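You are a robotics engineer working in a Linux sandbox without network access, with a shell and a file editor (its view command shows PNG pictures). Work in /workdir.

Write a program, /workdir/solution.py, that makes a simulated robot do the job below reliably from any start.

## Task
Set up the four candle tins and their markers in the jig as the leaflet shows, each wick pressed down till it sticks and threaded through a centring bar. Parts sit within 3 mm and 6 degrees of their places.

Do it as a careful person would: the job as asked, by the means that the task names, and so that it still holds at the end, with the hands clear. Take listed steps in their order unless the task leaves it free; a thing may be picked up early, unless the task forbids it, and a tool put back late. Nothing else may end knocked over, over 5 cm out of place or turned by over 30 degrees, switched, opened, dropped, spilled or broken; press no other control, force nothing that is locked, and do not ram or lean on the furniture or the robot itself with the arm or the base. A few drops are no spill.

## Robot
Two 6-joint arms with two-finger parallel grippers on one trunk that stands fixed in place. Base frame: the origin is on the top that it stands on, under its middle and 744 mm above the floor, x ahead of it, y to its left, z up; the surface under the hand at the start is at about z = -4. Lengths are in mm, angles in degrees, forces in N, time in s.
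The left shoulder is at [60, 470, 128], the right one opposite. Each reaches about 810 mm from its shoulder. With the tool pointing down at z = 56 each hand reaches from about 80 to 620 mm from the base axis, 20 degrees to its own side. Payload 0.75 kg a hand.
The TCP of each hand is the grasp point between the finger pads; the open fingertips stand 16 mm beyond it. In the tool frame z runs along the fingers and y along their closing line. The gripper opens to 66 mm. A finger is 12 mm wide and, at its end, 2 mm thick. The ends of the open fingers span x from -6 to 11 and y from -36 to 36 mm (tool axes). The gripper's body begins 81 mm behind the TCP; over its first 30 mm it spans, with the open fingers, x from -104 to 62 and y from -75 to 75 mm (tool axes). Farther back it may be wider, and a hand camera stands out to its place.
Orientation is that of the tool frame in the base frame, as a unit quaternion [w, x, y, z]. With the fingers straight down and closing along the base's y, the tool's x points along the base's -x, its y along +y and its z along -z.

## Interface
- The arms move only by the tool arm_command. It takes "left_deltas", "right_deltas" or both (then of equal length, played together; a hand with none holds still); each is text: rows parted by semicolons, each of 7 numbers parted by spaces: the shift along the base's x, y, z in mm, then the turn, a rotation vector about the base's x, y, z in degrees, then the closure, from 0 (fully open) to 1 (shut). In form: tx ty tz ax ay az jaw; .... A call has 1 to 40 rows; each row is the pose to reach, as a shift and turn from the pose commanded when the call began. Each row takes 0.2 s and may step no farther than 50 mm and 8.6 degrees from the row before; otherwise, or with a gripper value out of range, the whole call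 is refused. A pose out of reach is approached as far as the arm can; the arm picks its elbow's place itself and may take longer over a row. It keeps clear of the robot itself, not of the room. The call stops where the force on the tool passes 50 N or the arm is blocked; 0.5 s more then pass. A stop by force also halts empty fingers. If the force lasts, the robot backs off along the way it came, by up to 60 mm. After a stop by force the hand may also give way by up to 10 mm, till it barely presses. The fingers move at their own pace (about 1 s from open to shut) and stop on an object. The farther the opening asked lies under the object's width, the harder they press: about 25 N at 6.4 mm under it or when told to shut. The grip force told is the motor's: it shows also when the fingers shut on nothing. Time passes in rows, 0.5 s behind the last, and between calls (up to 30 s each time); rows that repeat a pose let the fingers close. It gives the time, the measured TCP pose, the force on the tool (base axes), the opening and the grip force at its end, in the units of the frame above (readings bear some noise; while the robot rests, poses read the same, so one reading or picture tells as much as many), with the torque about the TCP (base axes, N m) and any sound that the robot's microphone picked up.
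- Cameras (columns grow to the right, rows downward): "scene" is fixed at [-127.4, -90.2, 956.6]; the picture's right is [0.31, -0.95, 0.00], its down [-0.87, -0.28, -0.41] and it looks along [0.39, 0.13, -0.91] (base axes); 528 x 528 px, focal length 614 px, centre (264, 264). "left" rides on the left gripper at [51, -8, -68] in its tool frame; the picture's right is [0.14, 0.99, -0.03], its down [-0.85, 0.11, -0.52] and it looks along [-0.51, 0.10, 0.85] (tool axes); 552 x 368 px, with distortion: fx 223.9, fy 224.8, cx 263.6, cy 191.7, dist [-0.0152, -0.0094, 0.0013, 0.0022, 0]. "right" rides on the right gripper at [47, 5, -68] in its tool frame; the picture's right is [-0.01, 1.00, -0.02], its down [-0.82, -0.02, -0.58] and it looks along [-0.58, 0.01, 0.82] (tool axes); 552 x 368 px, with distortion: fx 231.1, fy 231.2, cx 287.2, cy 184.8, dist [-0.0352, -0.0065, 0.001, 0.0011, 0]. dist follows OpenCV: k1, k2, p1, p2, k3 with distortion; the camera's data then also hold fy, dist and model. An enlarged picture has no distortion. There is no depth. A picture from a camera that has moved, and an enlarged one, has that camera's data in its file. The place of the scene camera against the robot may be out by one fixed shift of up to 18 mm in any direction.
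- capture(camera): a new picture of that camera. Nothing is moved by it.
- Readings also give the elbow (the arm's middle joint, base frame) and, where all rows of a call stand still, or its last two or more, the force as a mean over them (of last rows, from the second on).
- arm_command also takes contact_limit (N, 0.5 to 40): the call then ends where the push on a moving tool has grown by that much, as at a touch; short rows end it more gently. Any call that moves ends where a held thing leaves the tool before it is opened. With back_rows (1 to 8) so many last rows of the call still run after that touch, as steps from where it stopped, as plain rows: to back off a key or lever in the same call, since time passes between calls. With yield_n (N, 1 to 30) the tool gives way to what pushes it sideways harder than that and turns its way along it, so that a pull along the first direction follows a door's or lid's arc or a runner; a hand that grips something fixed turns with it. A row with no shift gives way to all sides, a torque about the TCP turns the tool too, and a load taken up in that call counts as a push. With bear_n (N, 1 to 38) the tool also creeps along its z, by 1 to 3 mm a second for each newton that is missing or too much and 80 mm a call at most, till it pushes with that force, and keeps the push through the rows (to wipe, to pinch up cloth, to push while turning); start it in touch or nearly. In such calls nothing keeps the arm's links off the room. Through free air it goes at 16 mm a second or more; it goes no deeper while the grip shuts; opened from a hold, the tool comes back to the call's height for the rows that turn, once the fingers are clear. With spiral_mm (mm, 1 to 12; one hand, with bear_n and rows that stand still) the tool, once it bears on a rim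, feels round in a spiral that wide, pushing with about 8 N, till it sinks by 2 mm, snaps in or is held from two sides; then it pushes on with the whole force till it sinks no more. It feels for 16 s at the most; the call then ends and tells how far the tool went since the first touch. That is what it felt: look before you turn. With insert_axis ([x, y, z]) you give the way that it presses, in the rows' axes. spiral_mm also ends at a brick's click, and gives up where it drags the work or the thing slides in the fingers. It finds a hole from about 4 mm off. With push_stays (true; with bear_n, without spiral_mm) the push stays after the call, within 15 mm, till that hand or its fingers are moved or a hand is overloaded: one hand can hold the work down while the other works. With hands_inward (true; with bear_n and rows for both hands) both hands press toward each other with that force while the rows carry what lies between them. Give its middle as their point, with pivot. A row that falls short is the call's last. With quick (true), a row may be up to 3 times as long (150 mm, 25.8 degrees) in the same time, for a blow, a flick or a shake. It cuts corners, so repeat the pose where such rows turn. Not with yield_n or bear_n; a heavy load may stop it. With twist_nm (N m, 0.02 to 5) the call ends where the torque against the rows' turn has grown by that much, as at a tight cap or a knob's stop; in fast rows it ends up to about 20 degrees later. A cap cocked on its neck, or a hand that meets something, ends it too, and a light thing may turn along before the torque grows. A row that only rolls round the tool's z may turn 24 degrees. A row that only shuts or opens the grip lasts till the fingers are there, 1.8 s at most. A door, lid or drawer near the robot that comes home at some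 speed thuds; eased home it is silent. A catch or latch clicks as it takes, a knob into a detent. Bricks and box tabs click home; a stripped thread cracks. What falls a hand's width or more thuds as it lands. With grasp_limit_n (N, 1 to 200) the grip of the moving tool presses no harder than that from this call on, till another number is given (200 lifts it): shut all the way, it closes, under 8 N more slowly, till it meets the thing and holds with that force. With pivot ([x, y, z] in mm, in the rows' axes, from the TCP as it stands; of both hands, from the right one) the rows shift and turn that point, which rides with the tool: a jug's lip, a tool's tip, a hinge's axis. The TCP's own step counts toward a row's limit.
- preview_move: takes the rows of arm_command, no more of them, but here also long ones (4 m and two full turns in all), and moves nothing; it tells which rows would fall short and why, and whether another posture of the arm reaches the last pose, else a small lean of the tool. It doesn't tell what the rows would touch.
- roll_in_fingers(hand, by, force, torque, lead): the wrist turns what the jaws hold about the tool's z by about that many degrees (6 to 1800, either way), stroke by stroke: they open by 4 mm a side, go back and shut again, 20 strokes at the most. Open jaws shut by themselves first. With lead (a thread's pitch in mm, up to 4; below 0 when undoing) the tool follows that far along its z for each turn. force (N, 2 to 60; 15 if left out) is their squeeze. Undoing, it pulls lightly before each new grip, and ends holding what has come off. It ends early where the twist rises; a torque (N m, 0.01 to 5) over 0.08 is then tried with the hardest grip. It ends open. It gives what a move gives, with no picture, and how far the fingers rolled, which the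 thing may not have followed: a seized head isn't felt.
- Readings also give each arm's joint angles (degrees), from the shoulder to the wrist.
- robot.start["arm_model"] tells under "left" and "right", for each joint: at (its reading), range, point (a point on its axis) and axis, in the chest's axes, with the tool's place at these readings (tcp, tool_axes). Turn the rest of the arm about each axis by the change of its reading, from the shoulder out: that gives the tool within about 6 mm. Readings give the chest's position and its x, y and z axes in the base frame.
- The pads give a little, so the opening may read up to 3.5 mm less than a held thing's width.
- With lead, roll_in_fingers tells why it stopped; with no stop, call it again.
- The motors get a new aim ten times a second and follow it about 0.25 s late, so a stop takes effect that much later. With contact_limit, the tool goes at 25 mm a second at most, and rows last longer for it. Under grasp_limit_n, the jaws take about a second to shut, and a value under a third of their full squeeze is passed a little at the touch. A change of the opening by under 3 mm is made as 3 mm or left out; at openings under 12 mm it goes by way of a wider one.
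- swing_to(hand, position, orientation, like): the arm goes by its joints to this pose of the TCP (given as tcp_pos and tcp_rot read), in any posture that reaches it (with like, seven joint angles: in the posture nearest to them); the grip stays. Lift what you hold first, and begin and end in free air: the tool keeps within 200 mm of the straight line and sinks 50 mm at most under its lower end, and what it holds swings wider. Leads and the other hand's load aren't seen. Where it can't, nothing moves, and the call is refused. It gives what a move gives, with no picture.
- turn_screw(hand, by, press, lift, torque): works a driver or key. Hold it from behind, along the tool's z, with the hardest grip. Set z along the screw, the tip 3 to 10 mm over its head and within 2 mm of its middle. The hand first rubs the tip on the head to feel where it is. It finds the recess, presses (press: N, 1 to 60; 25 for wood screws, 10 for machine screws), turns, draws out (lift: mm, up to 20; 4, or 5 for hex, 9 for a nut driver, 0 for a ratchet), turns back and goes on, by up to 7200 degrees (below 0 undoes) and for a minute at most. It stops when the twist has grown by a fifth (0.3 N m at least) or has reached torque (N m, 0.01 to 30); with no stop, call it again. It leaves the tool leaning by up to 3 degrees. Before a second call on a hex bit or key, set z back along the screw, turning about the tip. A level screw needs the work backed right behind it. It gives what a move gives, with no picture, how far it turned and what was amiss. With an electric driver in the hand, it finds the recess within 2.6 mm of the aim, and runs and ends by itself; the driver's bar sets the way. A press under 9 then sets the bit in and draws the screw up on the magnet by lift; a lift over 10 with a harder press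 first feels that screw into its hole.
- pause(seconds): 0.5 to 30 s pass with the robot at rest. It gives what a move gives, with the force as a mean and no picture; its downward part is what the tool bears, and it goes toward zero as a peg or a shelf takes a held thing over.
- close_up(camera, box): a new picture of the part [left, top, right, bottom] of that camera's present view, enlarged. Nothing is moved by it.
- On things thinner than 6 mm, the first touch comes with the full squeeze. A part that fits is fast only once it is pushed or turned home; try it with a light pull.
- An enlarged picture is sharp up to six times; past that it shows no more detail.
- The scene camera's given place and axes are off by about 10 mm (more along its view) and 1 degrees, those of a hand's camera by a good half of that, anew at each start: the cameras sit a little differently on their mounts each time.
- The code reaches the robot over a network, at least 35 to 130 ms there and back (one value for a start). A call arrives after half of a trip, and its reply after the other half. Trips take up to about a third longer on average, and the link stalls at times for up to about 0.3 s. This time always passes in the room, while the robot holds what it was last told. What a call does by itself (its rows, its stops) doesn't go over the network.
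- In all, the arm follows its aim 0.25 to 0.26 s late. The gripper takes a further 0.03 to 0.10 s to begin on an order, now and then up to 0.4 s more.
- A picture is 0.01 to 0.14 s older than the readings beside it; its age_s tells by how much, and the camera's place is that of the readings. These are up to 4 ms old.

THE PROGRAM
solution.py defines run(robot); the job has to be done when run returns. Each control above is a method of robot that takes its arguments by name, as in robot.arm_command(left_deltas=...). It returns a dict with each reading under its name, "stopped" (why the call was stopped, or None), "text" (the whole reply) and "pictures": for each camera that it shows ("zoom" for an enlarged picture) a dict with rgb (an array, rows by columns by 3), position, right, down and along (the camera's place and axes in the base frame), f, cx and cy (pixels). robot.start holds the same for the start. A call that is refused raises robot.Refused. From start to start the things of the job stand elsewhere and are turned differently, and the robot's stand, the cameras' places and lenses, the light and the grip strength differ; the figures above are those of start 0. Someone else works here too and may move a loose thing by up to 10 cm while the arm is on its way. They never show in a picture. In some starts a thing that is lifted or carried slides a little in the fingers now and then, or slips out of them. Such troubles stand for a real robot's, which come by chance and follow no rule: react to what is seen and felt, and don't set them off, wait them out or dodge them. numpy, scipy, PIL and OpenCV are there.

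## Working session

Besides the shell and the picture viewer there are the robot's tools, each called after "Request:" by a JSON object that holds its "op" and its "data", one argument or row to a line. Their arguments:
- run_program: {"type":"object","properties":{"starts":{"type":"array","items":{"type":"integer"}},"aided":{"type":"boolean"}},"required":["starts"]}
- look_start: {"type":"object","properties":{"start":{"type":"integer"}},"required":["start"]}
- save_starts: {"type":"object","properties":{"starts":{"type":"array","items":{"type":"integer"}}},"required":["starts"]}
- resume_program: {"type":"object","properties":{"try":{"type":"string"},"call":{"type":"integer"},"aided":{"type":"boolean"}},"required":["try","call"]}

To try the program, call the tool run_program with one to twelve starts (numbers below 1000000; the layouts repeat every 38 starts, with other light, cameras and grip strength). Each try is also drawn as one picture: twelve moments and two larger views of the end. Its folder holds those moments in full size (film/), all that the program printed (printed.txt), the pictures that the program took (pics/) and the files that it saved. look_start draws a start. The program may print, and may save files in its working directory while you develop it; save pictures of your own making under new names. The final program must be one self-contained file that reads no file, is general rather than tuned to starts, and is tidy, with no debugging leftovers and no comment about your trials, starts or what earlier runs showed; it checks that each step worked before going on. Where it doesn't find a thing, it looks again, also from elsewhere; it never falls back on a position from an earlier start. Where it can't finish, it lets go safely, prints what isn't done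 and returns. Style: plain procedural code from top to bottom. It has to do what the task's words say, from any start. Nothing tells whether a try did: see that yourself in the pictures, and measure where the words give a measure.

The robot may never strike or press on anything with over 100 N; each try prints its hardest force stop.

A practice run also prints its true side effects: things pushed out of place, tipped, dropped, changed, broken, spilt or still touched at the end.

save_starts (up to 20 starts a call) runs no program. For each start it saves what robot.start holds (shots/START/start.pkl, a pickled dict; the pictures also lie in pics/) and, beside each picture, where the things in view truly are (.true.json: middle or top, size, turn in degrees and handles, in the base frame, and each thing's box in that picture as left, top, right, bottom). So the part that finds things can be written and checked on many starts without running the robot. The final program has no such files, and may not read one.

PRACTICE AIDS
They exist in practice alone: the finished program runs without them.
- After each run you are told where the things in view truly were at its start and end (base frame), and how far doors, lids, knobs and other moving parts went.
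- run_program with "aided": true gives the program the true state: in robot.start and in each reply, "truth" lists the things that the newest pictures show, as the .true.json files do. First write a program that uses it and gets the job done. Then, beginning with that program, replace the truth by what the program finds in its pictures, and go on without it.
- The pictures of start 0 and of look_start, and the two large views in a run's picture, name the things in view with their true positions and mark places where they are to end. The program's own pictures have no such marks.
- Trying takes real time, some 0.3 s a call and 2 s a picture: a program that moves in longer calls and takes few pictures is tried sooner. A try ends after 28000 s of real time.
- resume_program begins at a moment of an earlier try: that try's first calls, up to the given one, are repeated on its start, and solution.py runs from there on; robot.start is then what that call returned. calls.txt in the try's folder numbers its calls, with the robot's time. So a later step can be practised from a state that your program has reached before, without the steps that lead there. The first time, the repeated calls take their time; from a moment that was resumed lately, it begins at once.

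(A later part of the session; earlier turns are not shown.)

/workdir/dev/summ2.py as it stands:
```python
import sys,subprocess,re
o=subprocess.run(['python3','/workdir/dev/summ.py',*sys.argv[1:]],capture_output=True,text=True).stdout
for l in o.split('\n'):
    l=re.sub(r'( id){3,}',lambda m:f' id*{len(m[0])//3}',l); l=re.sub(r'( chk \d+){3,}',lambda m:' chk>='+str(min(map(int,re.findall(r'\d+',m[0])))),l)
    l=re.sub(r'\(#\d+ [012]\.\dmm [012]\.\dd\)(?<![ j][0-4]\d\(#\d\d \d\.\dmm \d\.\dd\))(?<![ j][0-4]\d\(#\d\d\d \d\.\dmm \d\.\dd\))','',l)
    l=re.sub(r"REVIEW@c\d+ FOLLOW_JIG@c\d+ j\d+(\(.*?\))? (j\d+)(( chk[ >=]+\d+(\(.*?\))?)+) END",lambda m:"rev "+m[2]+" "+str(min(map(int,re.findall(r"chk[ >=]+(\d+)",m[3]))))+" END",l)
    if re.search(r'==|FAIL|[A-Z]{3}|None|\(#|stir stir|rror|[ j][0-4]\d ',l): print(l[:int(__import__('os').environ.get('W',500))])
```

Request:
{"op": "run_program", "data": {
  "starts": [45,49,51],
  "aided": true
}}

```text
start 45: the program ran to its end; ended at 2597 s after 1390 calls; force stops 0; side effects: none; picture: runs/016_start45/film.png
truly, at the start (base frame, mm): wicking jig middle [398.0, 85.0, 8.0], turned -67.0 degrees; black candle tin middle [438.0, 446.0, 31.0], turned -14.0 degrees; black candle tin middle [446.0, 313.0, 31.0], turned 81.0 degrees; gold candle tin middle [358.0, 404.0, 31.0], turned -63.0 degrees; gold candle tin middle [346.0, 342.0, 31.0], turned -108.0 degrees; centring bar middle [209.0, -189.0, 1.0], turned 100.0 degrees; centring bar middle [324.0, -220.0, 19.0], turned 39.0 degrees; centring bar middle [385.0, -151.0, 19.0], turned 6.0 degrees; centring bar middle [431.0, -209.0, 19.0], turned -176.0 degrees; purple scent marker middle [142.0, 352.0, 11.0], turned 179.0 degrees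; yellow scent marker middle [226.0, 316.0, 11.0], turned -163.0 degrees; tabbed wick middle [287.0, -106.0, 44.0], turned 113.0 degrees; tabbed wick middle [344.0, -100.0, 44.0], turned -48.0 degrees; tabbed wick middle [400.0, -95.0, 44.0], turned 173.0 degrees; tabbed wick middle [457.0, -90.0, 44.0], turned 99.0 degrees; tin board middle [372.0, 370.0, 2.0], turned -80.0 degrees
truly, at the end (base frame, mm): wicking jig middle [398.0, 85.0, 8.0], turned -67.0 degrees; black candle tin middle [411.0, 162.0, 31.0], turned -101.0 degrees; black candle tin middle [445.0, 84.0, 31.0], turned 48.0 degrees; gold candle tin middle [333.0, 130.0, 31.0], turned -101.0 degrees; gold candle tin middle [367.0, 50.0, 31.0], turned -55.0 degrees; centring bar middle [209.0, -189.0, 1.0], turned 100.0 degrees; centring bar middle [324.0, -219.0, 19.0], turned 38.0 degrees; centring bar middle [385.0, -151.0, 19.0], turned 6.0 degrees; centring bar middle [431.0, -209.0, 19.0], turned -176.0 degrees; purple scent marker middle [142.0, 352.0, 11.0], turned 179.0 degrees; yellow scent marker middle [226.0, 316.0, 11.0], turned -163.0 degrees; tabbed wick middle [333.0, 130.0, 50.0], turned -86.0 degrees; tabbed wick middle [411.0, 162.0, 50.0], turned 176.0 degrees; tabbed wick middle [445.0, 84.0, 50.0], turned -50.0 degrees; tabbed wick middle [367.0, 50.0, 50.0], turned 50.0 degrees; tin board middle [372.0, 370.0, 2.0], turned -80.0 degrees

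start 49: the program ran to its end; ended at 3002 s after 1577 calls; force stops 0; side effects: none; picture: runs/016_start49/film.png
truly, at the start (base frame, mm): wicking jig middle [364.0, 103.0, 12.0], turned -175.0 degrees; black candle tin middle [453.0, 366.0, 17.0], turned 150.0 degrees; black candle tin middle [415.0, 241.0, 34.0], turned -110.0 degrees; gold candle tin middle [232.0, 452.0, 17.0], turned -133.0 degrees; gold candle tin middle [300.0, 259.0, 34.0], turned -40.0 degrees; centring bar middle [212.0, -142.0, 5.0], turned -87.0 degrees; centring bar middle [466.0, -210.0, 22.0], turned 171.0 degrees; centring bar middle [392.0, -259.0, 22.0], turned 80.0 degrees; centring bar middle [455.0, -282.0, 22.0], turned -101.0 degrees; purple scent marker middle [206.0, 171.0, 8.0], turned -174.0 degrees; yellow scent marker middle [76.0, 205.0, 15.0], turned -164.0 degrees; tabbed wick middle [281.0, -148.0, 48.0], turned 45.0 degrees; tabbed wick middle [338.0, -154.0, 48.0], turned 146.0 degrees; tabbed wick middle [395.0, -159.0, 48.0], turned 24.0 degrees; tabbed wick middle [452.0, -164.0, 48.0], turned 111.0 degrees; tin board middle [303.0, 305.0, 6.0], turned -87.0 degrees
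truly, at the end (base frame, mm): wicking jig middle [364.0, 103.0, 12.0], turned -175.0 degrees; black candle tin middle [434.0, 67.0, 34.0], turned 96.0 degrees; black candle tin middle [349.0, 59.0, 34.0], turned -12.0 degrees; gold candle tin middle [342.0, 144.0, 34.0], turned 26.0 degrees; gold candle tin middle [426.0, 152.0, 34.0], turned 170.0 degrees; centring bar middle [212.0, -142.0, 5.0], turned -87.0 degrees; centring bar middle [466.0, -210.0, 22.0], turned 171.0 degrees; centring bar middle [391.0, -259.0, 22.0], turned 80.0 degrees; centring bar middle [455.0, -282.0, 22.0], turned -101.0 degrees; purple scent marker middle [206.0, 171.0, 8.0], turned -174.0 degrees; yellow scent marker middle [76.0, 205.0, 15.0], turned -164.0 degrees; tabbed wick middle [434.0, 67.0, 54.0], turned -169.0 degrees; tabbed wick middle [426.0, 152.0, 54.0], turned -157.0 degrees; tabbed wick middle [342.0, 144.0, 54.0], turned -38.0 degrees; tabbed wick middle [349.0, 59.0, 54.0], turned -147.0 degrees; tin board middle [303.0, 305.0, 6.0], turned -87.0 degrees

start 51: the program ran to its end; ended at 2485 s after 1291 calls; force stops 0; side effects: none; picture: runs/016_start51/film.png
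truly, at the start (base frame, mm): wicking jig middle [323.0, 104.0, 13.0], turned 152.0 degrees; black candle tin middle [299.0, 319.0, 37.0], turned 104.0 degrees; black candle tin middle [508.0, 377.0, 37.0], turned -157.0 degrees; gold candle tin middle [452.0, 270.0, 37.0], turned -119.0 degrees; gold candle tin middle [370.0, 325.0, 37.0], turned -3.0 degrees; centring bar middle [249.0, -152.0, 24.0], turned 92.0 degrees; centring bar middle [429.0, -187.0, 24.0], turned 141.0 degrees; centring bar middle [315.0, -243.0, 24.0], turned 162.0 degrees; centring bar middle [441.0, -287.0, 7.0], turned 161.0 degrees; purple scent marker middle [123.0, 316.0, 16.0], turned -146.0 degrees; yellow scent marker middle [306.0, 506.0, 9.0], turned 175.0 degrees; tabbed wick middle [272.0, -104.0, 51.0], turned 129.0 degrees; tabbed wick middle [331.0, -101.0, 51.0], turned -131.0 degrees; tabbed wick middle [391.0, -97.0, 51.0], turned -109.0 degrees; tabbed wick middle [451.0, -94.0, 51.0], turned 138.0 degrees; tin board middle [381.0, 339.0, 7.0], turned -94.0 degrees
truly, at the end (base frame, mm): wicking jig middle [323.0, 104.0, 13.0], turned 152.0 degrees; black candle tin middle [365.0, 33.0, 37.0], turned -121.0 degrees; black candle tin middle [285.0, 73.0, 37.0], turned 99.0 degrees; gold candle tin middle [327.0, 153.0, 37.0], turned 95.0 degrees; gold candle tin middle [406.0, 112.0, 37.0], turned 131.0 degrees; centring bar middle [249.0, -151.0, 24.0], turned 92.0 degrees; centring bar middle [429.0, -186.0, 24.0], turned 141.0 degrees; centring bar middle [315.0, -243.0, 24.0], turned 162.0 degrees; centring bar middle [441.0, -287.0, 7.0], turned 161.0 degrees; purple scent marker middle [123.0, 316.0, 16.0], turned -146.0 degrees; yellow scent marker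 middle [306.0, 506.0, 9.0], turned 175.0 degrees; tabbed wick middle [285.0, 73.0, 57.0], turned 26.0 degrees; tabbed wick middle [365.0, 33.0, 57.0], turned 87.0 degrees; tabbed wick middle [327.0, 153.0, 57.0], turned -102.0 degrees; tabbed wick middle [406.0, 112.0, 57.0], turned 29.0 degrees; tin board middle [381.0, 339.0, 7.0], turned -94.0 degrees
```

```bash
cd /workdir && export OMP_NUM_THREADS=1 OPENBLAS_NUM_THREADS=1 && ls && wc -l src/*.py && W=1100 python3 dev/summ2.py 016 | cut -c1-1100 | head -150
```

```text
build.sh
dev
log.txt
mont.py
pics
runs
shots
solution.py
src
start0
   77 src/10_geometry.py
  186 src/20_arm.py
   47 src/30_camera.py
  129 src/35_solids.py
  141 src/40_shapes.py
  144 src/50_fit.py
   88 src/60_travel.py
  122 src/70_calib.py
  198 src/75_find.py
  114 src/80_plan.py
  210 src/85_handle.py
  129 src/90_job.py
 1585 total
== 016_start45
max 1.6 p80 1.0 max 1.6 p80 1.0 SURVEY@c65 id*14
c347 wick: L20,20 91 SAY drop wick [408. 156. 169.] travel:FAIL@c357 put:FAIL@c357 put:FAIL@c357 SEEK@c359 id:None/wick id:None/wick id:None/wick id:None/wick id:None/wick id:None/wick SURVEY@c405 id*4:None/wick id*7:None/wick id:None/wick id:None/wick id:None/wick id:None/wick id:None/wick survey:FAIL@c555 L20,20 91 REPLY@c566 arm_command ['heard: thud'] SAY drop wick [409. 157. 142.] travel:FAIL@c567 put:FAIL@c567 put:FAIL@c567 SEEK@c569 id id:None/wick id:None/wick id:None/wick id:None/wick id:None/wick id:None/wick SURVEY@c622 id*10:None/wick id:None/wick id:None/wick id:None/wick id:None/wick id:None/wick survey:FAIL@c766 L0,0 90 j87 j88 | 86 82 snap chk 86
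c801 wick: L30,30 86 SAY drop wick [446.  92. 141.] travel:FAIL@c811 put:FAIL@c811 put:FAIL@c811 SEEK@c813 id:None/wick id:None/wick id:None/wick id id:None/wick id:None/wick id L23,20 95 REPLY@c878 arm_command ['heard: thud'] SAY drop wick [441. 115. 200.] travel:FAIL@c879 put:FAIL@c879 put:FAIL@c879 SEEK@c881 id:None/wick id:None/wick id L32,20 96 j91 j86 | 87 86 snap chk 87
c941 wick: plan:FAIL@c942 DRAG@c942 id:None/wick SEEK@c948 id:None/wick id:None/wick id:None/wick id L0,0 95 REPLY@c991 arm_command ['heard: thud'] SAY drop wick [330. 129. 140.] travel:FAIL@c992 put:FAIL@c992 put:FAIL@c992 SEEK@c994 id:None/wick id:None/wick id:None/wick id L9,10 100 REPLY@c1037 arm_command ['heard: thud'] SAY drop wick [329. 129. 146.] travel:FAIL@c1038 put:FAIL@c1038 put:FAIL@c1038 SEEK@c1040 id:None/wick id L0,0 95 j85 j92 | 81 71 snap chk 84
c1105 wick: R20,20 94 SAY drop wick [383.  30. 169.] travel:FAIL@c1118 put:FAIL@c1118 put:FAIL@c1118 SEEK@c1120 id R29,40 87 REPLY@c1145 arm_command ['heard: thud'] SAY drop wick [422. -46. 147.] travel:FAIL@c1146 put:FAIL@c1146 put:FAIL@c1146 SEEK@c1148 id R0,5>rest 95 take:FAIL@c1174 id R1,5>rest 97 | 79 77 82 id SURVEY@c1211 id*7 R34,60>rest 70 | 85 83 85 id L0,0 98 j97 j88 | 80 84 snap chk 89 rev j98 81 END 1995s c1390 SAY t0.6/0 t1.3/0 t1.1/0 t0.8/0 w1.1/0 w0.6/0 w0.9/0 w1.3/0
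== 016_start49
max 1.7 p80 0.9 max 1.7 p80 0.9 SURVEY@c65 id*14
c345 wick: L30,30 85 SAY drop wick [341. -67. 149.] travel:FAIL@c356 put:FAIL@c356 put:FAIL@c356 SEEK@c358 id:None/wick id:None/wick id L40,40 91 SAY drop wick [420. 113. 182.] travel:FAIL@c398 put:FAIL@c398 put:FAIL@c398 SEEK@c400 id:None/wick id:None/wick id:None/wick id:None/wick id:None/wick id:None/wick SURVEY@c444 id*10 L20,20 94 j99 j95 | 81 83 snap chk 83
c589 wick: L20,20 91 REPLY@c602 arm_command ['heard: thud'] SAY drop wick [349.  45. 179.] travel:FAIL@c603 put:FAIL@c603 put:FAIL@c603 SEEK@c605 id R40,40 90 SAY drop wick [396.  61. 155.] travel:FAIL@c629 put:FAIL@c629 put:FAIL@c629 SEEK@c631 id R40,40 84 j97 j93 | 89 87 snap chk 85
c682 wick: R5,5>rest 84 | 84 80 85 id R34,60>rest 81 | 90 87 91 id L0,0 93 REPLY@c754 arm_command ['heard: thud'] SAY drop wick [321.  48. 181.] travel:FAIL@c755 put:FAIL@c755 put:FAIL@c755 SEEK@c757 id:None/wick id:None/wick id:None/wick id:None/wick id:None/wick id:None/wick SURVEY@c802 id*8:None/wick id L34,60>rest 86 | 86 89 88 id SURVEY@c937 id*8:None/wick id:None/wick id:None/wick id:None/wick id:None/wick id:None/wick survey:FAIL@c1070 R45,50>rest 85 | 92(#58 3.2mm 2.0d) 93 93 id R30,30 96 REPLY@c1107 arm_command ['heard: thud'] SAY drop wick [392. -67. 213.] travel:FAIL@c1108 put:FAIL@c1108 put:FAIL@c1108 SEEK@c1110 id:None/wick id:None/wick id:None/wick id id:None/wick id:None/wick id:None/wick SURVEY@c1165 id*8 L0,0 98 j86 j93 | 85 87 snap chk 89
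c1302 wick: R45,50>rest 84 | 85 81 75 id L0,0 93 REPLY@c1342 arm_command ['heard: thud'] SAY drop wick [275.  60. 169.] travel:FAIL@c1343 put:FAIL@c1343 put:FAIL@c1343 SEEK@c1345 id:None/wick id:None/wick id:None/wick id:None/wick id:None/wick id:None/wick SURVEY@c1391 id*7 L0,0 95 REPLY@c1496 arm_command ['heard: thud'] SAY drop wick [347.  63. 148.] travel:FAIL@c1497 put:FAIL@c1497 put:FAIL@c1497 SEEK@c1499 id:None/wick id:None/wick id:None/wick id L0,0 85 j89 j82 | 79 86 snap chk 85 rev j98 67 END 2341s c1577 SAY t1.2/0 t0.8/0 t1.1/0 t0.9/0 w1.0/0 w0.8/0 w1.0/0 w0.6/0
== 016_start51
max 1.2 p80 0.9 max 1.2 p80 0.9 SURVEY@c65 id*14
c277 black tin: L1,0 0 take:FAIL@c281 id:None/tin SEEK@c287 id L1,0 50 j92 j85 | 64 62 58 chk 90
c362 wick: L20,20 89 SAY drop wick [296. -52. 185.] travel:FAIL@c374 put:FAIL@c374 put:FAIL@c374 SEEK@c376 id:None/wick id:None/wick id L20,20 90 SAY drop wick [343. -63. 165.] travel:FAIL@c416 put:FAIL@c416 put:FAIL@c416 SEEK@c418 id R31,5>rest 25(#31 0.1mm 0.0d) take:FAIL@c438 id:None/wick SEEK@c445 id:None/wick id L30,30 80 j96 j96 | 82 79 snap chk 83
c504 wick: R40,40 83 REPLY@c515 arm_command ['heard: thud'] SAY drop wick [401. 103. 149.] travel:FAIL@c516 put:FAIL@c516 put:FAIL@c516 SEEK@c518 id L0,0 95 SAY drop wick [404. 109. 163.] travel:FAIL@c544 put:FAIL@c544 put:FAIL@c544 SEEK@c546 id:None/wick id:None/wick id:None/wick id L0,0 80 j93 j86 | 89 77 snap chk 84
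c610 wick: R34,60>rest 0 take:FAIL@c614 id R34,60>rest 85 | 78 82 81 id L0,0 95 SAY drop wick [282.  75. 190.] travel:FAIL@c662 put:FAIL@c662 put:FAIL@c662 SEEK@c664 id plan:FAIL@c679 DRAG@c679 id:None/wick SEEK@c685 id:None/wick id:None/wick id:None/wick id:None/wick id:None/wick id:None/wick SURVEY@c732 id*8:None/wick id SURVEY@c839 id*8 L0,0 98 SAY drop wick [260.  53. 185.] travel:FAIL@c950 put:FAIL@c950 put:FAIL@c950 SEEK@c952 id:None/wick id:None/wick id:None/wick id:None/wick id:None/wick id:None/wick SURVEY@c998 id*8:None/wick id L0,0 93 j97 j91 | 80 75 snap chk 89
c1140 wick: R39,60>rest 82 | 80 80 80 id L0,0 93 REPLY@c1186 arm_command ['heard: thud'] SAY drop wick [325.  11. 166.] travel:FAIL@c1187 put:FAIL@c1187 put:FAIL@c1187 SEEK@c1189 id:None/wick id:None/wick id:None/wick id L0,0 95 SAY drop wick [363.  32. 155.] travel:FAIL@c1232 put:FAIL@c1232 put:FAIL@c1232 SEEK@c1234 id L0,0 100 j96 j95 | 85 86 snap chk 86 rev j98 73 END 1924s c1291 SAY t1.6/0 t0.8/0 t0.8/0 t0.9/0 w0.9/0 w0.8/0 w0.8/0 w1.6/0
```

```bash
cd /workdir && cat src/10_geometry.py src/20_arm.py src/30_camera.py src/35_solids.py
```

```text
import cv2
import numpy as np
from numpy.linalg import inv, norm
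from scipy.linalg import block_diag
from scipy.ndimage import gaussian_filter
from scipy.optimize import least_squares
from scipy.spatial import ConvexHull
from scipy.spatial.transform import Rotation

# Lengths are in mm and angles in degrees. Poses are 4 x 4 matrices, often stacked.
HANDS = ("left", "right")
SIDE = {"left": -1, "right": 1}
OTHER = {"left": "right", "right": "left"}
UP = np.array([0.0, 0.0, 1.0])
ARMS = {}    # for each hand: joint readings, motor aims, grip and calibration
WORLD = {}   # the robot, and what has been found out about the table and the things on it


# ---------------------------------------------------------------- geometry

def shift(x=0.0, y=0.0, z=0.0):
    place = np.stack(np.broadcast_arrays(x, y, z), -1)
    pose = np.tile(np.eye(4), place.shape[:-1] + (1, 1))
    pose[..., :3, 3] = place
    return pose


def turn(axis, angle):
    angle = np.radians(angle)
    i, j = {"x": (1, 2), "y": (2, 0), "z": (0, 1)}[axis]
    pose = np.tile(np.eye(4), np.shape(angle) + (1, 1))
    pose[..., i, i] = pose[..., j, j] = np.cos(angle)
    pose[..., j, i] = np.sin(angle)
    pose[..., i, j] = -np.sin(angle)
    return pose


def to_pose(vector):
    """The pose of a shift and a rotation vector."""
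    pose = shift(*vector.T[:3])
    pose[..., :3, :3] = Rotation.from_rotvec(vector[..., 3:], degrees=True).as_matrix()
    return pose


def to_vector(pose):
    return np.concatenate([pose[..., :3, 3], Rotation.from_matrix(pose[..., :3, :3]).as_rotvec(degrees=True)], -1)


def carry(pose, points):
    """Points of a pose's own frame, in the frame that the pose is given in."""
    points = np.asarray(points, float)
    if points.ndim == 1:
        return pose[..., :3, :3] @ points + pose[..., :3, 3]
    return points @ np.swapaxes(pose[..., :3, :3], -1, -2) + pose[..., None, :3, 3]


def unit(vectors):
    return vectors / (norm(vectors, axis=-1, keepdims=True) + 1e-9)


def angle_between(a, b):
    return np.degrees(np.arccos(np.clip(np.sum(unit(a) * unit(b), -1), -1, 1)))


def heading(vector):
    return np.degrees(np.arctan2(vector[..., 1], vector[..., 0]))


def level(pose, height):
    return shift(*pose[:2, 3], height) @ turn("z", heading(pose[:3, 0]))


def pointing(yaw, pitch=0.0, roll=0.0):
    """A tool orientation: fingers down, leaning by pitch toward yaw, the camera looking that way."""
    return turn("z", yaw) @ turn("x", roll) @ turn("y", 180 - np.asarray(pitch))


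# ---------------------------------------------------------------- the arms

UPPER_ARM, FOREARM, HAND, ELBOW_KINK = 305.85, 300.0, 199.8, 11.227
JOINT_LOW = np.array([-120, -55, 24, -140, 14, -168])
JOINT_HIGH = np.array([120, 66, 158, 140, 121, 168])
SAG = np.array([0, 0.16, 0.16, 0.4, 0.43, 0])             # degrees for each N m of weight
PLAY = np.array([0.34, 0.12, 0.32, 0.14, 0.12, 0.31])     # degrees that friction holds a joint back
PLAY_PER_LOAD = np.array([0, 0.089, 0.038, 0, 0.06, 0])


def links(joints):
    """The frames at shoulder, elbow, wrist (before and after its bend) and TCP, from the shoulder."""
    q = np.moveaxis(np.asarray(joints), -1, 0)
    shoulder = turn("z", q[0]) @ turn("y", q[1] + ELBOW_KINK)
    elbow = shoulder @ shift(z=UPPER_ARM) @ turn("y", q[2] - ELBOW_KINK)
    wrist = elbow @ shift(z=FOREARM) @ turn("z", q[3])
    palm = wrist @ turn("y", q[4]) @ turn("z", q[5])
    return shoulder, elbow, wrist, palm, palm @ shift(z=HAND)


def joint_axes(joints):
    """A point on each joint's axis, and its direction."""
    shoulder, elbow, wrist, palm, _ = links(joints)
    points = np.array([frame[:3, 3] for frame in (shoulder, shoulder, elbow, wrist, wrist, wrist)])
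    return points, np.array([[0, 0, 1], shoulder[:3, 1], elbow[:3, 1], elbow[:3, 2], wrist[:3, 1], palm[:3, 2]])


def levers(joints, point):
    """How far a point on the hand goes for a degree of each joint (6 x 3)."""
    points, axes = joint_axes(joints)
    return np.radians(np.cross(axes, point - points))


def weight_torque(joints):
    _, elbow, _, palm, _ = links(joints)
    masses = ((2, 0.8, elbow[:3, 3] * 0.67), (3, 0.75, carry(elbow, [0, 0, 165])), (6, 0.8, carry(palm, [-15, 0, 95])))
    return sum(np.degrees(levers(joints, centre)[:, 2]) * -9.81e-3 * mass * (np.arange(6) < count)
               for count, mass, centre in masses)


def tool_pose(hand, joints=None):
    """Where the tool truly is at these joint readings."""
    arm = ARMS[hand]
    return arm["base"] @ links((arm["joints"] if joints is None else joints) + arm["offsets"])[-1]


def joints_for(hand, tool):
    """The joint readings that put the tool there. Out of reach, the elbow comes out straight."""
    arm = ARMS[hand]
    tool = inv(arm["base"]) @ tool
    wrist = carry(tool, [0, 0, -HAND])
    bend = np.arccos(np.clip((np.sum(wrist ** 2, -1) - UPPER_ARM ** 2 - FOREARM ** 2) / (2 * UPPER_ARM * FOREARM), -1, 1))
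    lean = angle_between(wrist, UP)
    lean = lean - np.degrees(np.arctan2(FOREARM * np.sin(bend), UPPER_ARM + FOREARM * np.cos(bend)))
    bend = np.degrees(bend)
    rest = turn("y", -lean - bend) @ turn("z", -heading(wrist)) @ tool
    return np.stack([heading(wrist), lean - ELBOW_KINK, bend + ELBOW_KINK, heading(rest[..., :3, 2]),
                     np.degrees(np.arccos(np.clip(rest[..., 2, 2], -1, 1))),
                     heading(rest[..., 2, :2] * [-1, 1])], -1) - arm["offsets"]


def joint_margin(joints):
    return np.minimum(joints - JOINT_LOW, JOINT_HIGH - joints).min(-1)


def take_readings(reply):
    """Keeps the joint readings, made finer by the TCP reading, and the openings, and listens for a wick's pad."""
    WORLD["stuck"] |= "snap" in reply["text"]
    for hand, arm in ARMS.items():
        joints = np.delete(reply[hand + "_joint angles"], 2) * arm["signs"]
        tcp = links(joints)[-1][:3, 3]
        lever = levers(joints, tcp)
        miss = np.array(reply[hand + "_tcp_pos"]) - arm["shoulder"] - tcp
        arm["joints"] = joints + lever @ np.linalg.solve(lever.T @ lever + 10 * np.eye(3), miss)
        arm["width"] = reply[hand + "_width"]


def aim_for(hand, joints, way):
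    """The motor aims that bring the joints there against weight and friction, moving the given way."""
    load = weight_torque(joints)
    return joints - SAG * load + way * (PLAY + PLAY_PER_LOAD * abs(load)) + ARMS[hand]["bias"]


def command(control, **arguments):
    """Calls one of the robot's moving controls. Gives its reply, or None if it was refused."""
    try:
        reply = getattr(WORLD["robot"], control)(**arguments)
    except WORLD["robot"].Refused:
        return None
    take_readings(reply)
    return reply


def anchor(hand):
    """Commands the present pose outright, since rows count from a command that can't be read."""
    arm = ARMS[hand]
    arm["aim"] = aim_for(hand, arm["joints"], 0)
    tool = links(arm["aim"])[-1]
    command("swing_to", hand=hand, position=(tool[:3, 3] + arm["shoulder"]).tolist(),
            orientation=np.roll(Rotation.from_matrix(tool[:3, :3]).as_quat(), 1).tolist(),
            like=np.insert(arm["aim"] * arm["signs"], 2, 0).tolist())


def send(hand, aims):
    """Plays a list of motor aims. False if the robot broke the move off."""
    arm = ARMS[hand]
    steps = [arm["aim"]]
    for aim in aims:
        step = to_vector(inv(links(steps[-1])[-1]) @ links(aim)[-1])
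        count = int(max(norm(step[:3]) / 46, norm(step[3:]) / 8.2)) + 1
        steps.extend(np.linspace(steps[-1], aim, count + 1)[1:])
    for first in range(1, len(steps), 40):
        origin = links(steps[first - 1])[-1]
        rows = [np.r_[tool[:3, 3] - origin[:3, 3], to_vector(tool @ inv(origin))[3:], arm["jaw"]]
                for tool in links(steps[first:first + 40])[-1]]
        text = "; ".join(" ".join(f"{value:.3f}" for value in row) for row in rows)
        reply = command("arm_command", **{hand + "_deltas": text})
        if reply is None or reply["stopped"] or "out of reach" in reply["text"]:
            anchor(hand)
            return False
    arm["aim"] = steps[-1]
    return True


def follow(hand, path, rest=0, learn=True):
    """Moves through a list of joint readings and stays at the last for some rows."""
    arm = ARMS[hand]
    start = arm["joints"]
    ways = np.clip(np.diff([start, *path], axis=0) / 0.03, -1, 1)
    aims = [aim_for(hand, joints, way) for joints, way in zip(path, ways)]
    if not send(hand, aims + aims[-1:] * rest):
        return False
    if learn:
        arm["bias"] = arm["bias"] + 0.15 * np.clip(path[-1] - arm["joints"], -0.4, 0.4) * abs(ways[-1])
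    return True


def timed(hand, corners, pace):
    """A joint path through the corners, one entry a row, that starts and ends gently."""
    fine = np.concatenate([np.linspace(a, b, 20) for a, b in zip(corners, corners[1:])])
    tools = tool_pose(hand, fine)
    turns = Rotation.from_matrix(tools[:, :3, :3])
    rows = np.maximum(norm(np.diff(tools[:, :3, 3], axis=0), axis=1) / pace,
                      np.degrees((turns[1:] * turns[:-1].inv()).magnitude()) / 7.2)
    rows = np.r_[0, np.cumsum(rows + 1e-6)]
    count = int(rows[-1] + 1.2 * min(rows[-1], 1)) + 1
    speed = np.minimum(1, 0.35 * np.minimum(np.arange(count) + 1.5, np.arange(count, 0, -1)))
    moments = np.cumsum(speed) / speed.sum() * rows[-1]
    return list(np.stack([np.interp(moments, rows, column) for column in fine.T], -1))


def glide(hand, tool, pace=12.0, learn=True):
    """Moves the TCP in a straight line."""
    start = tool_pose(hand)
    step = to_vector(inv(start) @ tool)
    corners = joints_for(hand, np.array([start @ to_pose(step * part) for part in np.linspace(0, 1, 6)]))
    if joint_margin(corners).min() < -5:
        return False
    return follow(hand, timed(hand, corners, pace), learn=learn)


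def set_grip(hand, opening):
    """Opens or shuts the fingers, with the aims in the middle of the joints' play so that the arm stays."""
    arm = ARMS[hand]
    arm["jaw"] = float(np.clip(1 - opening / 66, 0, 1))
    rows = 3 + int(abs(arm["width"] - opening) / 12)
    return send(hand, [aim_for(hand, arm["joints"], 0)] * rows)


def wake(robot):
    WORLD.clear()
    WORLD.update(robot=robot, scale=0.96, table=-4.0, things=[], surveyed=False, stuck=False, dice=np.random.default_rng(0))
    for hand in HANDS:
        shoulder = np.array(robot.start["arm_model"][hand]["point"][1]) + np.round(robot.start["chest position"])
        sign = SIDE[hand]
        ARMS[hand] = dict(shoulder=shoulder, signs=np.array([sign, 1, 1, sign, 1, sign]), base=shift(*shoulder),
                          offsets=np.zeros(6), lens_error=np.eye(4), bias=np.zeros(6), jaw=0.0, held=None)
    take_readings(robot.start)
    for hand, arm in ARMS.items():
        picture = robot.start["pictures"][hand]
        arm["mount"] = inv(tool_pose(hand)) @ given_pose(picture)
        arm["lens"] = dict(f=picture["f"], centre=np.array([picture["cx"], picture["cy"]]),
                           size=np.array(picture["rgb"].shape[1::-1]))
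        anchor(hand)


# ---------------------------------------------------------------- pictures

def given_pose(picture):
    pose = shift(*picture["position"])
    pose[:3, :3] = Rotation.from_matrix(np.c_[picture["right"], picture["down"], picture["along"]]).as_matrix()
    return pose


def camera_pose(hand, tool):
    return tool @ ARMS[hand]["mount"] @ ARMS[hand]["lens_error"]


def project(view, points):
    seen = carry(inv(view["pose"]), points)
    return seen[..., :2] / np.maximum(seen[..., 2:], 1) * view["f"] + view["centre"]


def inside(view, pixels, border=2):
    return ((pixels >= border) & (pixels <= view["size"] - 1 - border)).all(-1)


def sample(image, pixels):
    """The image's values at an array of pixel positions."""
    flat = np.float32(pixels).reshape(-1, 2)
    padded = np.pad(flat, ((0, 1000 - len(flat) % 1000), (0, 0))).reshape(-1, 1000, 2)
    values = cv2.remap(image, padded, None, cv2.INTER_LINEAR, borderMode=cv2.BORDER_REPLICATE)
    return values.reshape((-1,) + image.shape[2:])[:len(flat)].reshape(pixels.shape[:-1] + image.shape[2:])


def shoot(hand, points, margin):
    """An enlarged picture of the points, with a margin in mm round them, and the camera's true pose."""
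    arm = ARMS[hand]
    tool = tool_pose(hand)
    whole = dict(arm["lens"], pose=camera_pose(hand, tool))
    points = np.reshape(points, (-1, 3))
    pixels = np.clip(project(whole, points), 0, whole["size"])
    half = np.ptp(pixels, axis=0) / 2 + margin * whole["f"] / max(carry(inv(whole["pose"]), points)[:, 2].mean(), 40)
    half = whole["size"] * np.clip((half / whole["size"]).max(), 1 / 12, 1 / 2)
    middle = np.clip((pixels.min(0) + pixels.max(0)) / 2, half, whole["size"] - half)
    box = np.r_[middle - half, middle + half].round().astype(int).tolist()
    picture = WORLD["robot"].close_up(camera=hand, box=box)["pictures"]["zoom"]
    mount = inv(shift(*arm["shoulder"]) @ links(arm["joints"])[-1]) @ given_pose(picture)
    return dict(rgb=np.float32(picture["rgb"]), f=picture["f"], centre=np.array([picture["cx"], picture["cy"]]) - 0.5,
                size=np.array(picture["rgb"].shape[1::-1]), pose=tool @ mount @ arm["lens_error"],
                joints=arm["joints"], mount=mount, slack=0.01, screens=finger_solids(tool, arm["width"]) + other_arm_solids(hand))


# ---------------------------------------------------------------- convex solids, for clearance and sight

def solid(*corners):
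    """The convex hull of groups of corners, with planes that bound it from many sides."""
    corners = np.concatenate(corners)
    hull = ConvexHull(corners)
    fan = turn("z", np.arange(16) * 22.5)[:, :3, 0]
    normals = np.concatenate([hull.equations[:, :3]] + [np.roll(fan, count, 1) for count in range(3)])
    normals = np.unique(normals.round(3) + 0.0, axis=0)
    middle = (corners.min(0) + corners.max(0)) / 2
    return dict(corners=corners[hull.vertices], normals=normals, reach=(corners @ normals.T).max(0),
                middle=middle, radius=norm(corners - middle, axis=1).max())


def box(xs, ys, zs):
    return np.stack(np.meshgrid(xs, ys, zs), -1).reshape(-1, 3) * 1.0


def lathe(*profile):
    """Corners round the z axis, from pairs of radius and height."""
    return np.concatenate([carry(turn("z", np.arange(16) * 22.5), [radius, 0, z]) for radius, z in profile])


def beyond(body, points):
    """How far the points lie outside each plane of a solid."""
    return points @ body["normals"].T - body["reach"]


def gaps(movers, obstacles, most=40.0):
    """The least distance between two lists of placed solids, for each pose of the first list."""
    least = np.full(len(movers[0][1]), most)
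    middles = np.array([carry(poses, body["middle"]) for body, poses in movers])
    radii = np.array([[body["radius"]] for body, _ in movers])
    for other, place in obstacles:
        near = norm(middles - carry(place, other["middle"]), axis=2) - radii - other["radius"] < least
        near &= least > -5
        near[near] = beyond(other, carry(inv(place), middles[near])).max(1) < (least + radii)[near]
        for (body, poses), chosen in zip(movers, near):
            if chosen.any():
                relative = inv(place) @ poses[chosen]
                gap = np.maximum(beyond(other, carry(relative, body["corners"])).min(1).max(1),
                                 beyond(body, carry(inv(relative), other["corners"])).min(1).max(1))
                least[chosen] = np.minimum(least[chosen], gap)
    return least


def hidden(eyes, points, obstacles):
    """Which of the lines from eyes to points pass through a placed solid."""
    eyes, points = np.broadcast_arrays(eyes, points)
    rays, result = unit(points - eyes), np.zeros(len(points), bool)
    for body, place in obstacles:
        offset = carry(place, body["middle"]) - eyes
        near = np.sum(offset ** 2, 1) - np.sum(offset * rays, 1) ** 2 < body["radius"] ** 2
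        if near.any():
            start, end = beyond(body, carry(inv(place), [eyes[near], points[near]]))
            cut = start / np.where(start == end, 1e-9, start - end)
            result[near] |= np.where(start >= end, cut, 0).max(1) < np.where(start < end, cut, 1).min(1)
    return result


# The finger's y counts from its pad. Then come the fingers' rail, the camera, its bracket and the motor.
FINGER = solid(box((-1.5, 9), (0, 2.2), 16), box((-7.5, 12.5), (1.2, 9.5), 0), box((-22, 20), (4, 25), -33),
               box((-28, 29), (6, 27), -50), box((-21, 21), (7, 27), -81))
PALM = [solid(box((-24, 30), (-75, 75), (-81, -110)), box(-39, (-35, 35), (-81, -110))),
        solid(box((30, 66), (-22, 22), (-66, -102))),
        solid(box((-120, -40), (-28, 28), (-93, -142))),
        solid(box((-42, 30), (-38, 38), (-110, -235)))]
UPPER_ARM_BODY = solid(box((-35, 35), (-50, 50), 0), box((-90, 30), (-50, 50), 330))
FOREARM_BODY = solid(box((-28, 28), (-42, 42), (0, 320)))
ARM_FOOT = [solid(box((-228, 106), (-111, 111), (-20, 1))), solid(lathe((106, 0), (106, 10))),
            solid(lathe((70, 0), (70, 85), (50, 175))), solid(box((-205, -70), (-60, 60), (0, 55)))]
POLE = [solid(lathe((56, -20), (56, 20), (30, 60))), solid(lathe((26, 0), (26, 900)))]
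TABLE = solid(box((-300, 900), (-900, 900), (-100, 0)))
# Where the parts and the leaflet may stand; the hands keep out of there till the table has been surveyed.
UNSEEN = [(solid(box((-100, 600), (-500, 500), (0, 85))), shift()),
          (solid(box((420, 700), (-280, 380), 0), box((560, 700), (-280, 380), 270)), shift())]


def finger_solids(tools, opening):
    return [(FINGER, tools @ np.diag([1, side, 1, 1]) @ shift(y=opening / 2)) for side in (1, -1)]


def arm_solids(hand, joints, opening):
    shoulder, elbow, _, _, tool = (ARMS[hand]["base"] @ frame for frame in links(joints + ARMS[hand]["offsets"]))
    return finger_solids(tool, opening) + [(body, tool) for body in PALM] + [(FOREARM_BODY, elbow), (UPPER_ARM_BODY, shoulder)]


def other_arm_solids(hand):
    return arm_solids(OTHER[hand], ARMS[OTHER[hand]]["joints"], ARMS[OTHER[hand]]["width"])


def thing_solids(kind, pose):
    key = "solids", kind, WORLD["scale"]
    if key not in WORLD:
        WORLD[key] = [solid(corners * scale_of(kind)) for corners in CORNERS[kind]]
    return [(body, pose) for body in WORLD[key]]


def standing_solids(*kinds):
    return [placed for thing in WORLD["things"] if not kinds or thing["kind"] in kinds
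            for placed in thing_solids(thing["kind"], thing["pose"])]


def fixed_solids():
    return ([(TABLE, shift(z=WORLD["table"]))] + [(body, shift()) for body in POLE]
            + [(body, shift(*arm["base"][:2, 3])) for arm in ARMS.values() for body in ARM_FOOT])


def surroundings(*without):
    """The solids that may be in a hand's way, or in the way of its sight."""
    solids = fixed_solids()
    for thing in WORLD["things"]:
        if not any(thing is other for other in without):
            solids += thing_solids("tin wall" if thing["kind"] == "tin" else thing["kind"], thing["pose"])
    return solids


def clearance(hand, joints, opening, held=None, without=None):
    """How far the fingers and their load keep from everything else in each posture. The rest needs more room."""
    movers, obstacles = arm_solids(hand, joints, opening), surroundings(without) + other_arm_solids(hand)
    obstacles += [] if WORLD["surveyed"] else UNSEEN
    load = thing_solids(held["kind"], movers[2][1] @ held["hold"]) if held else []
    least = np.minimum(gaps(movers[:2] + load, obstacles), gaps(movers[2:-1], obstacles, 46.0) - 6)
    for body, frames in movers[-2:]:
        own = [(part, inv(frames) @ poses) for part, poses in movers[2:5] + load]
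        least = np.minimum(least, 3 * gaps(own, [(body, shift())], 20.0) - 15)
    return least
```

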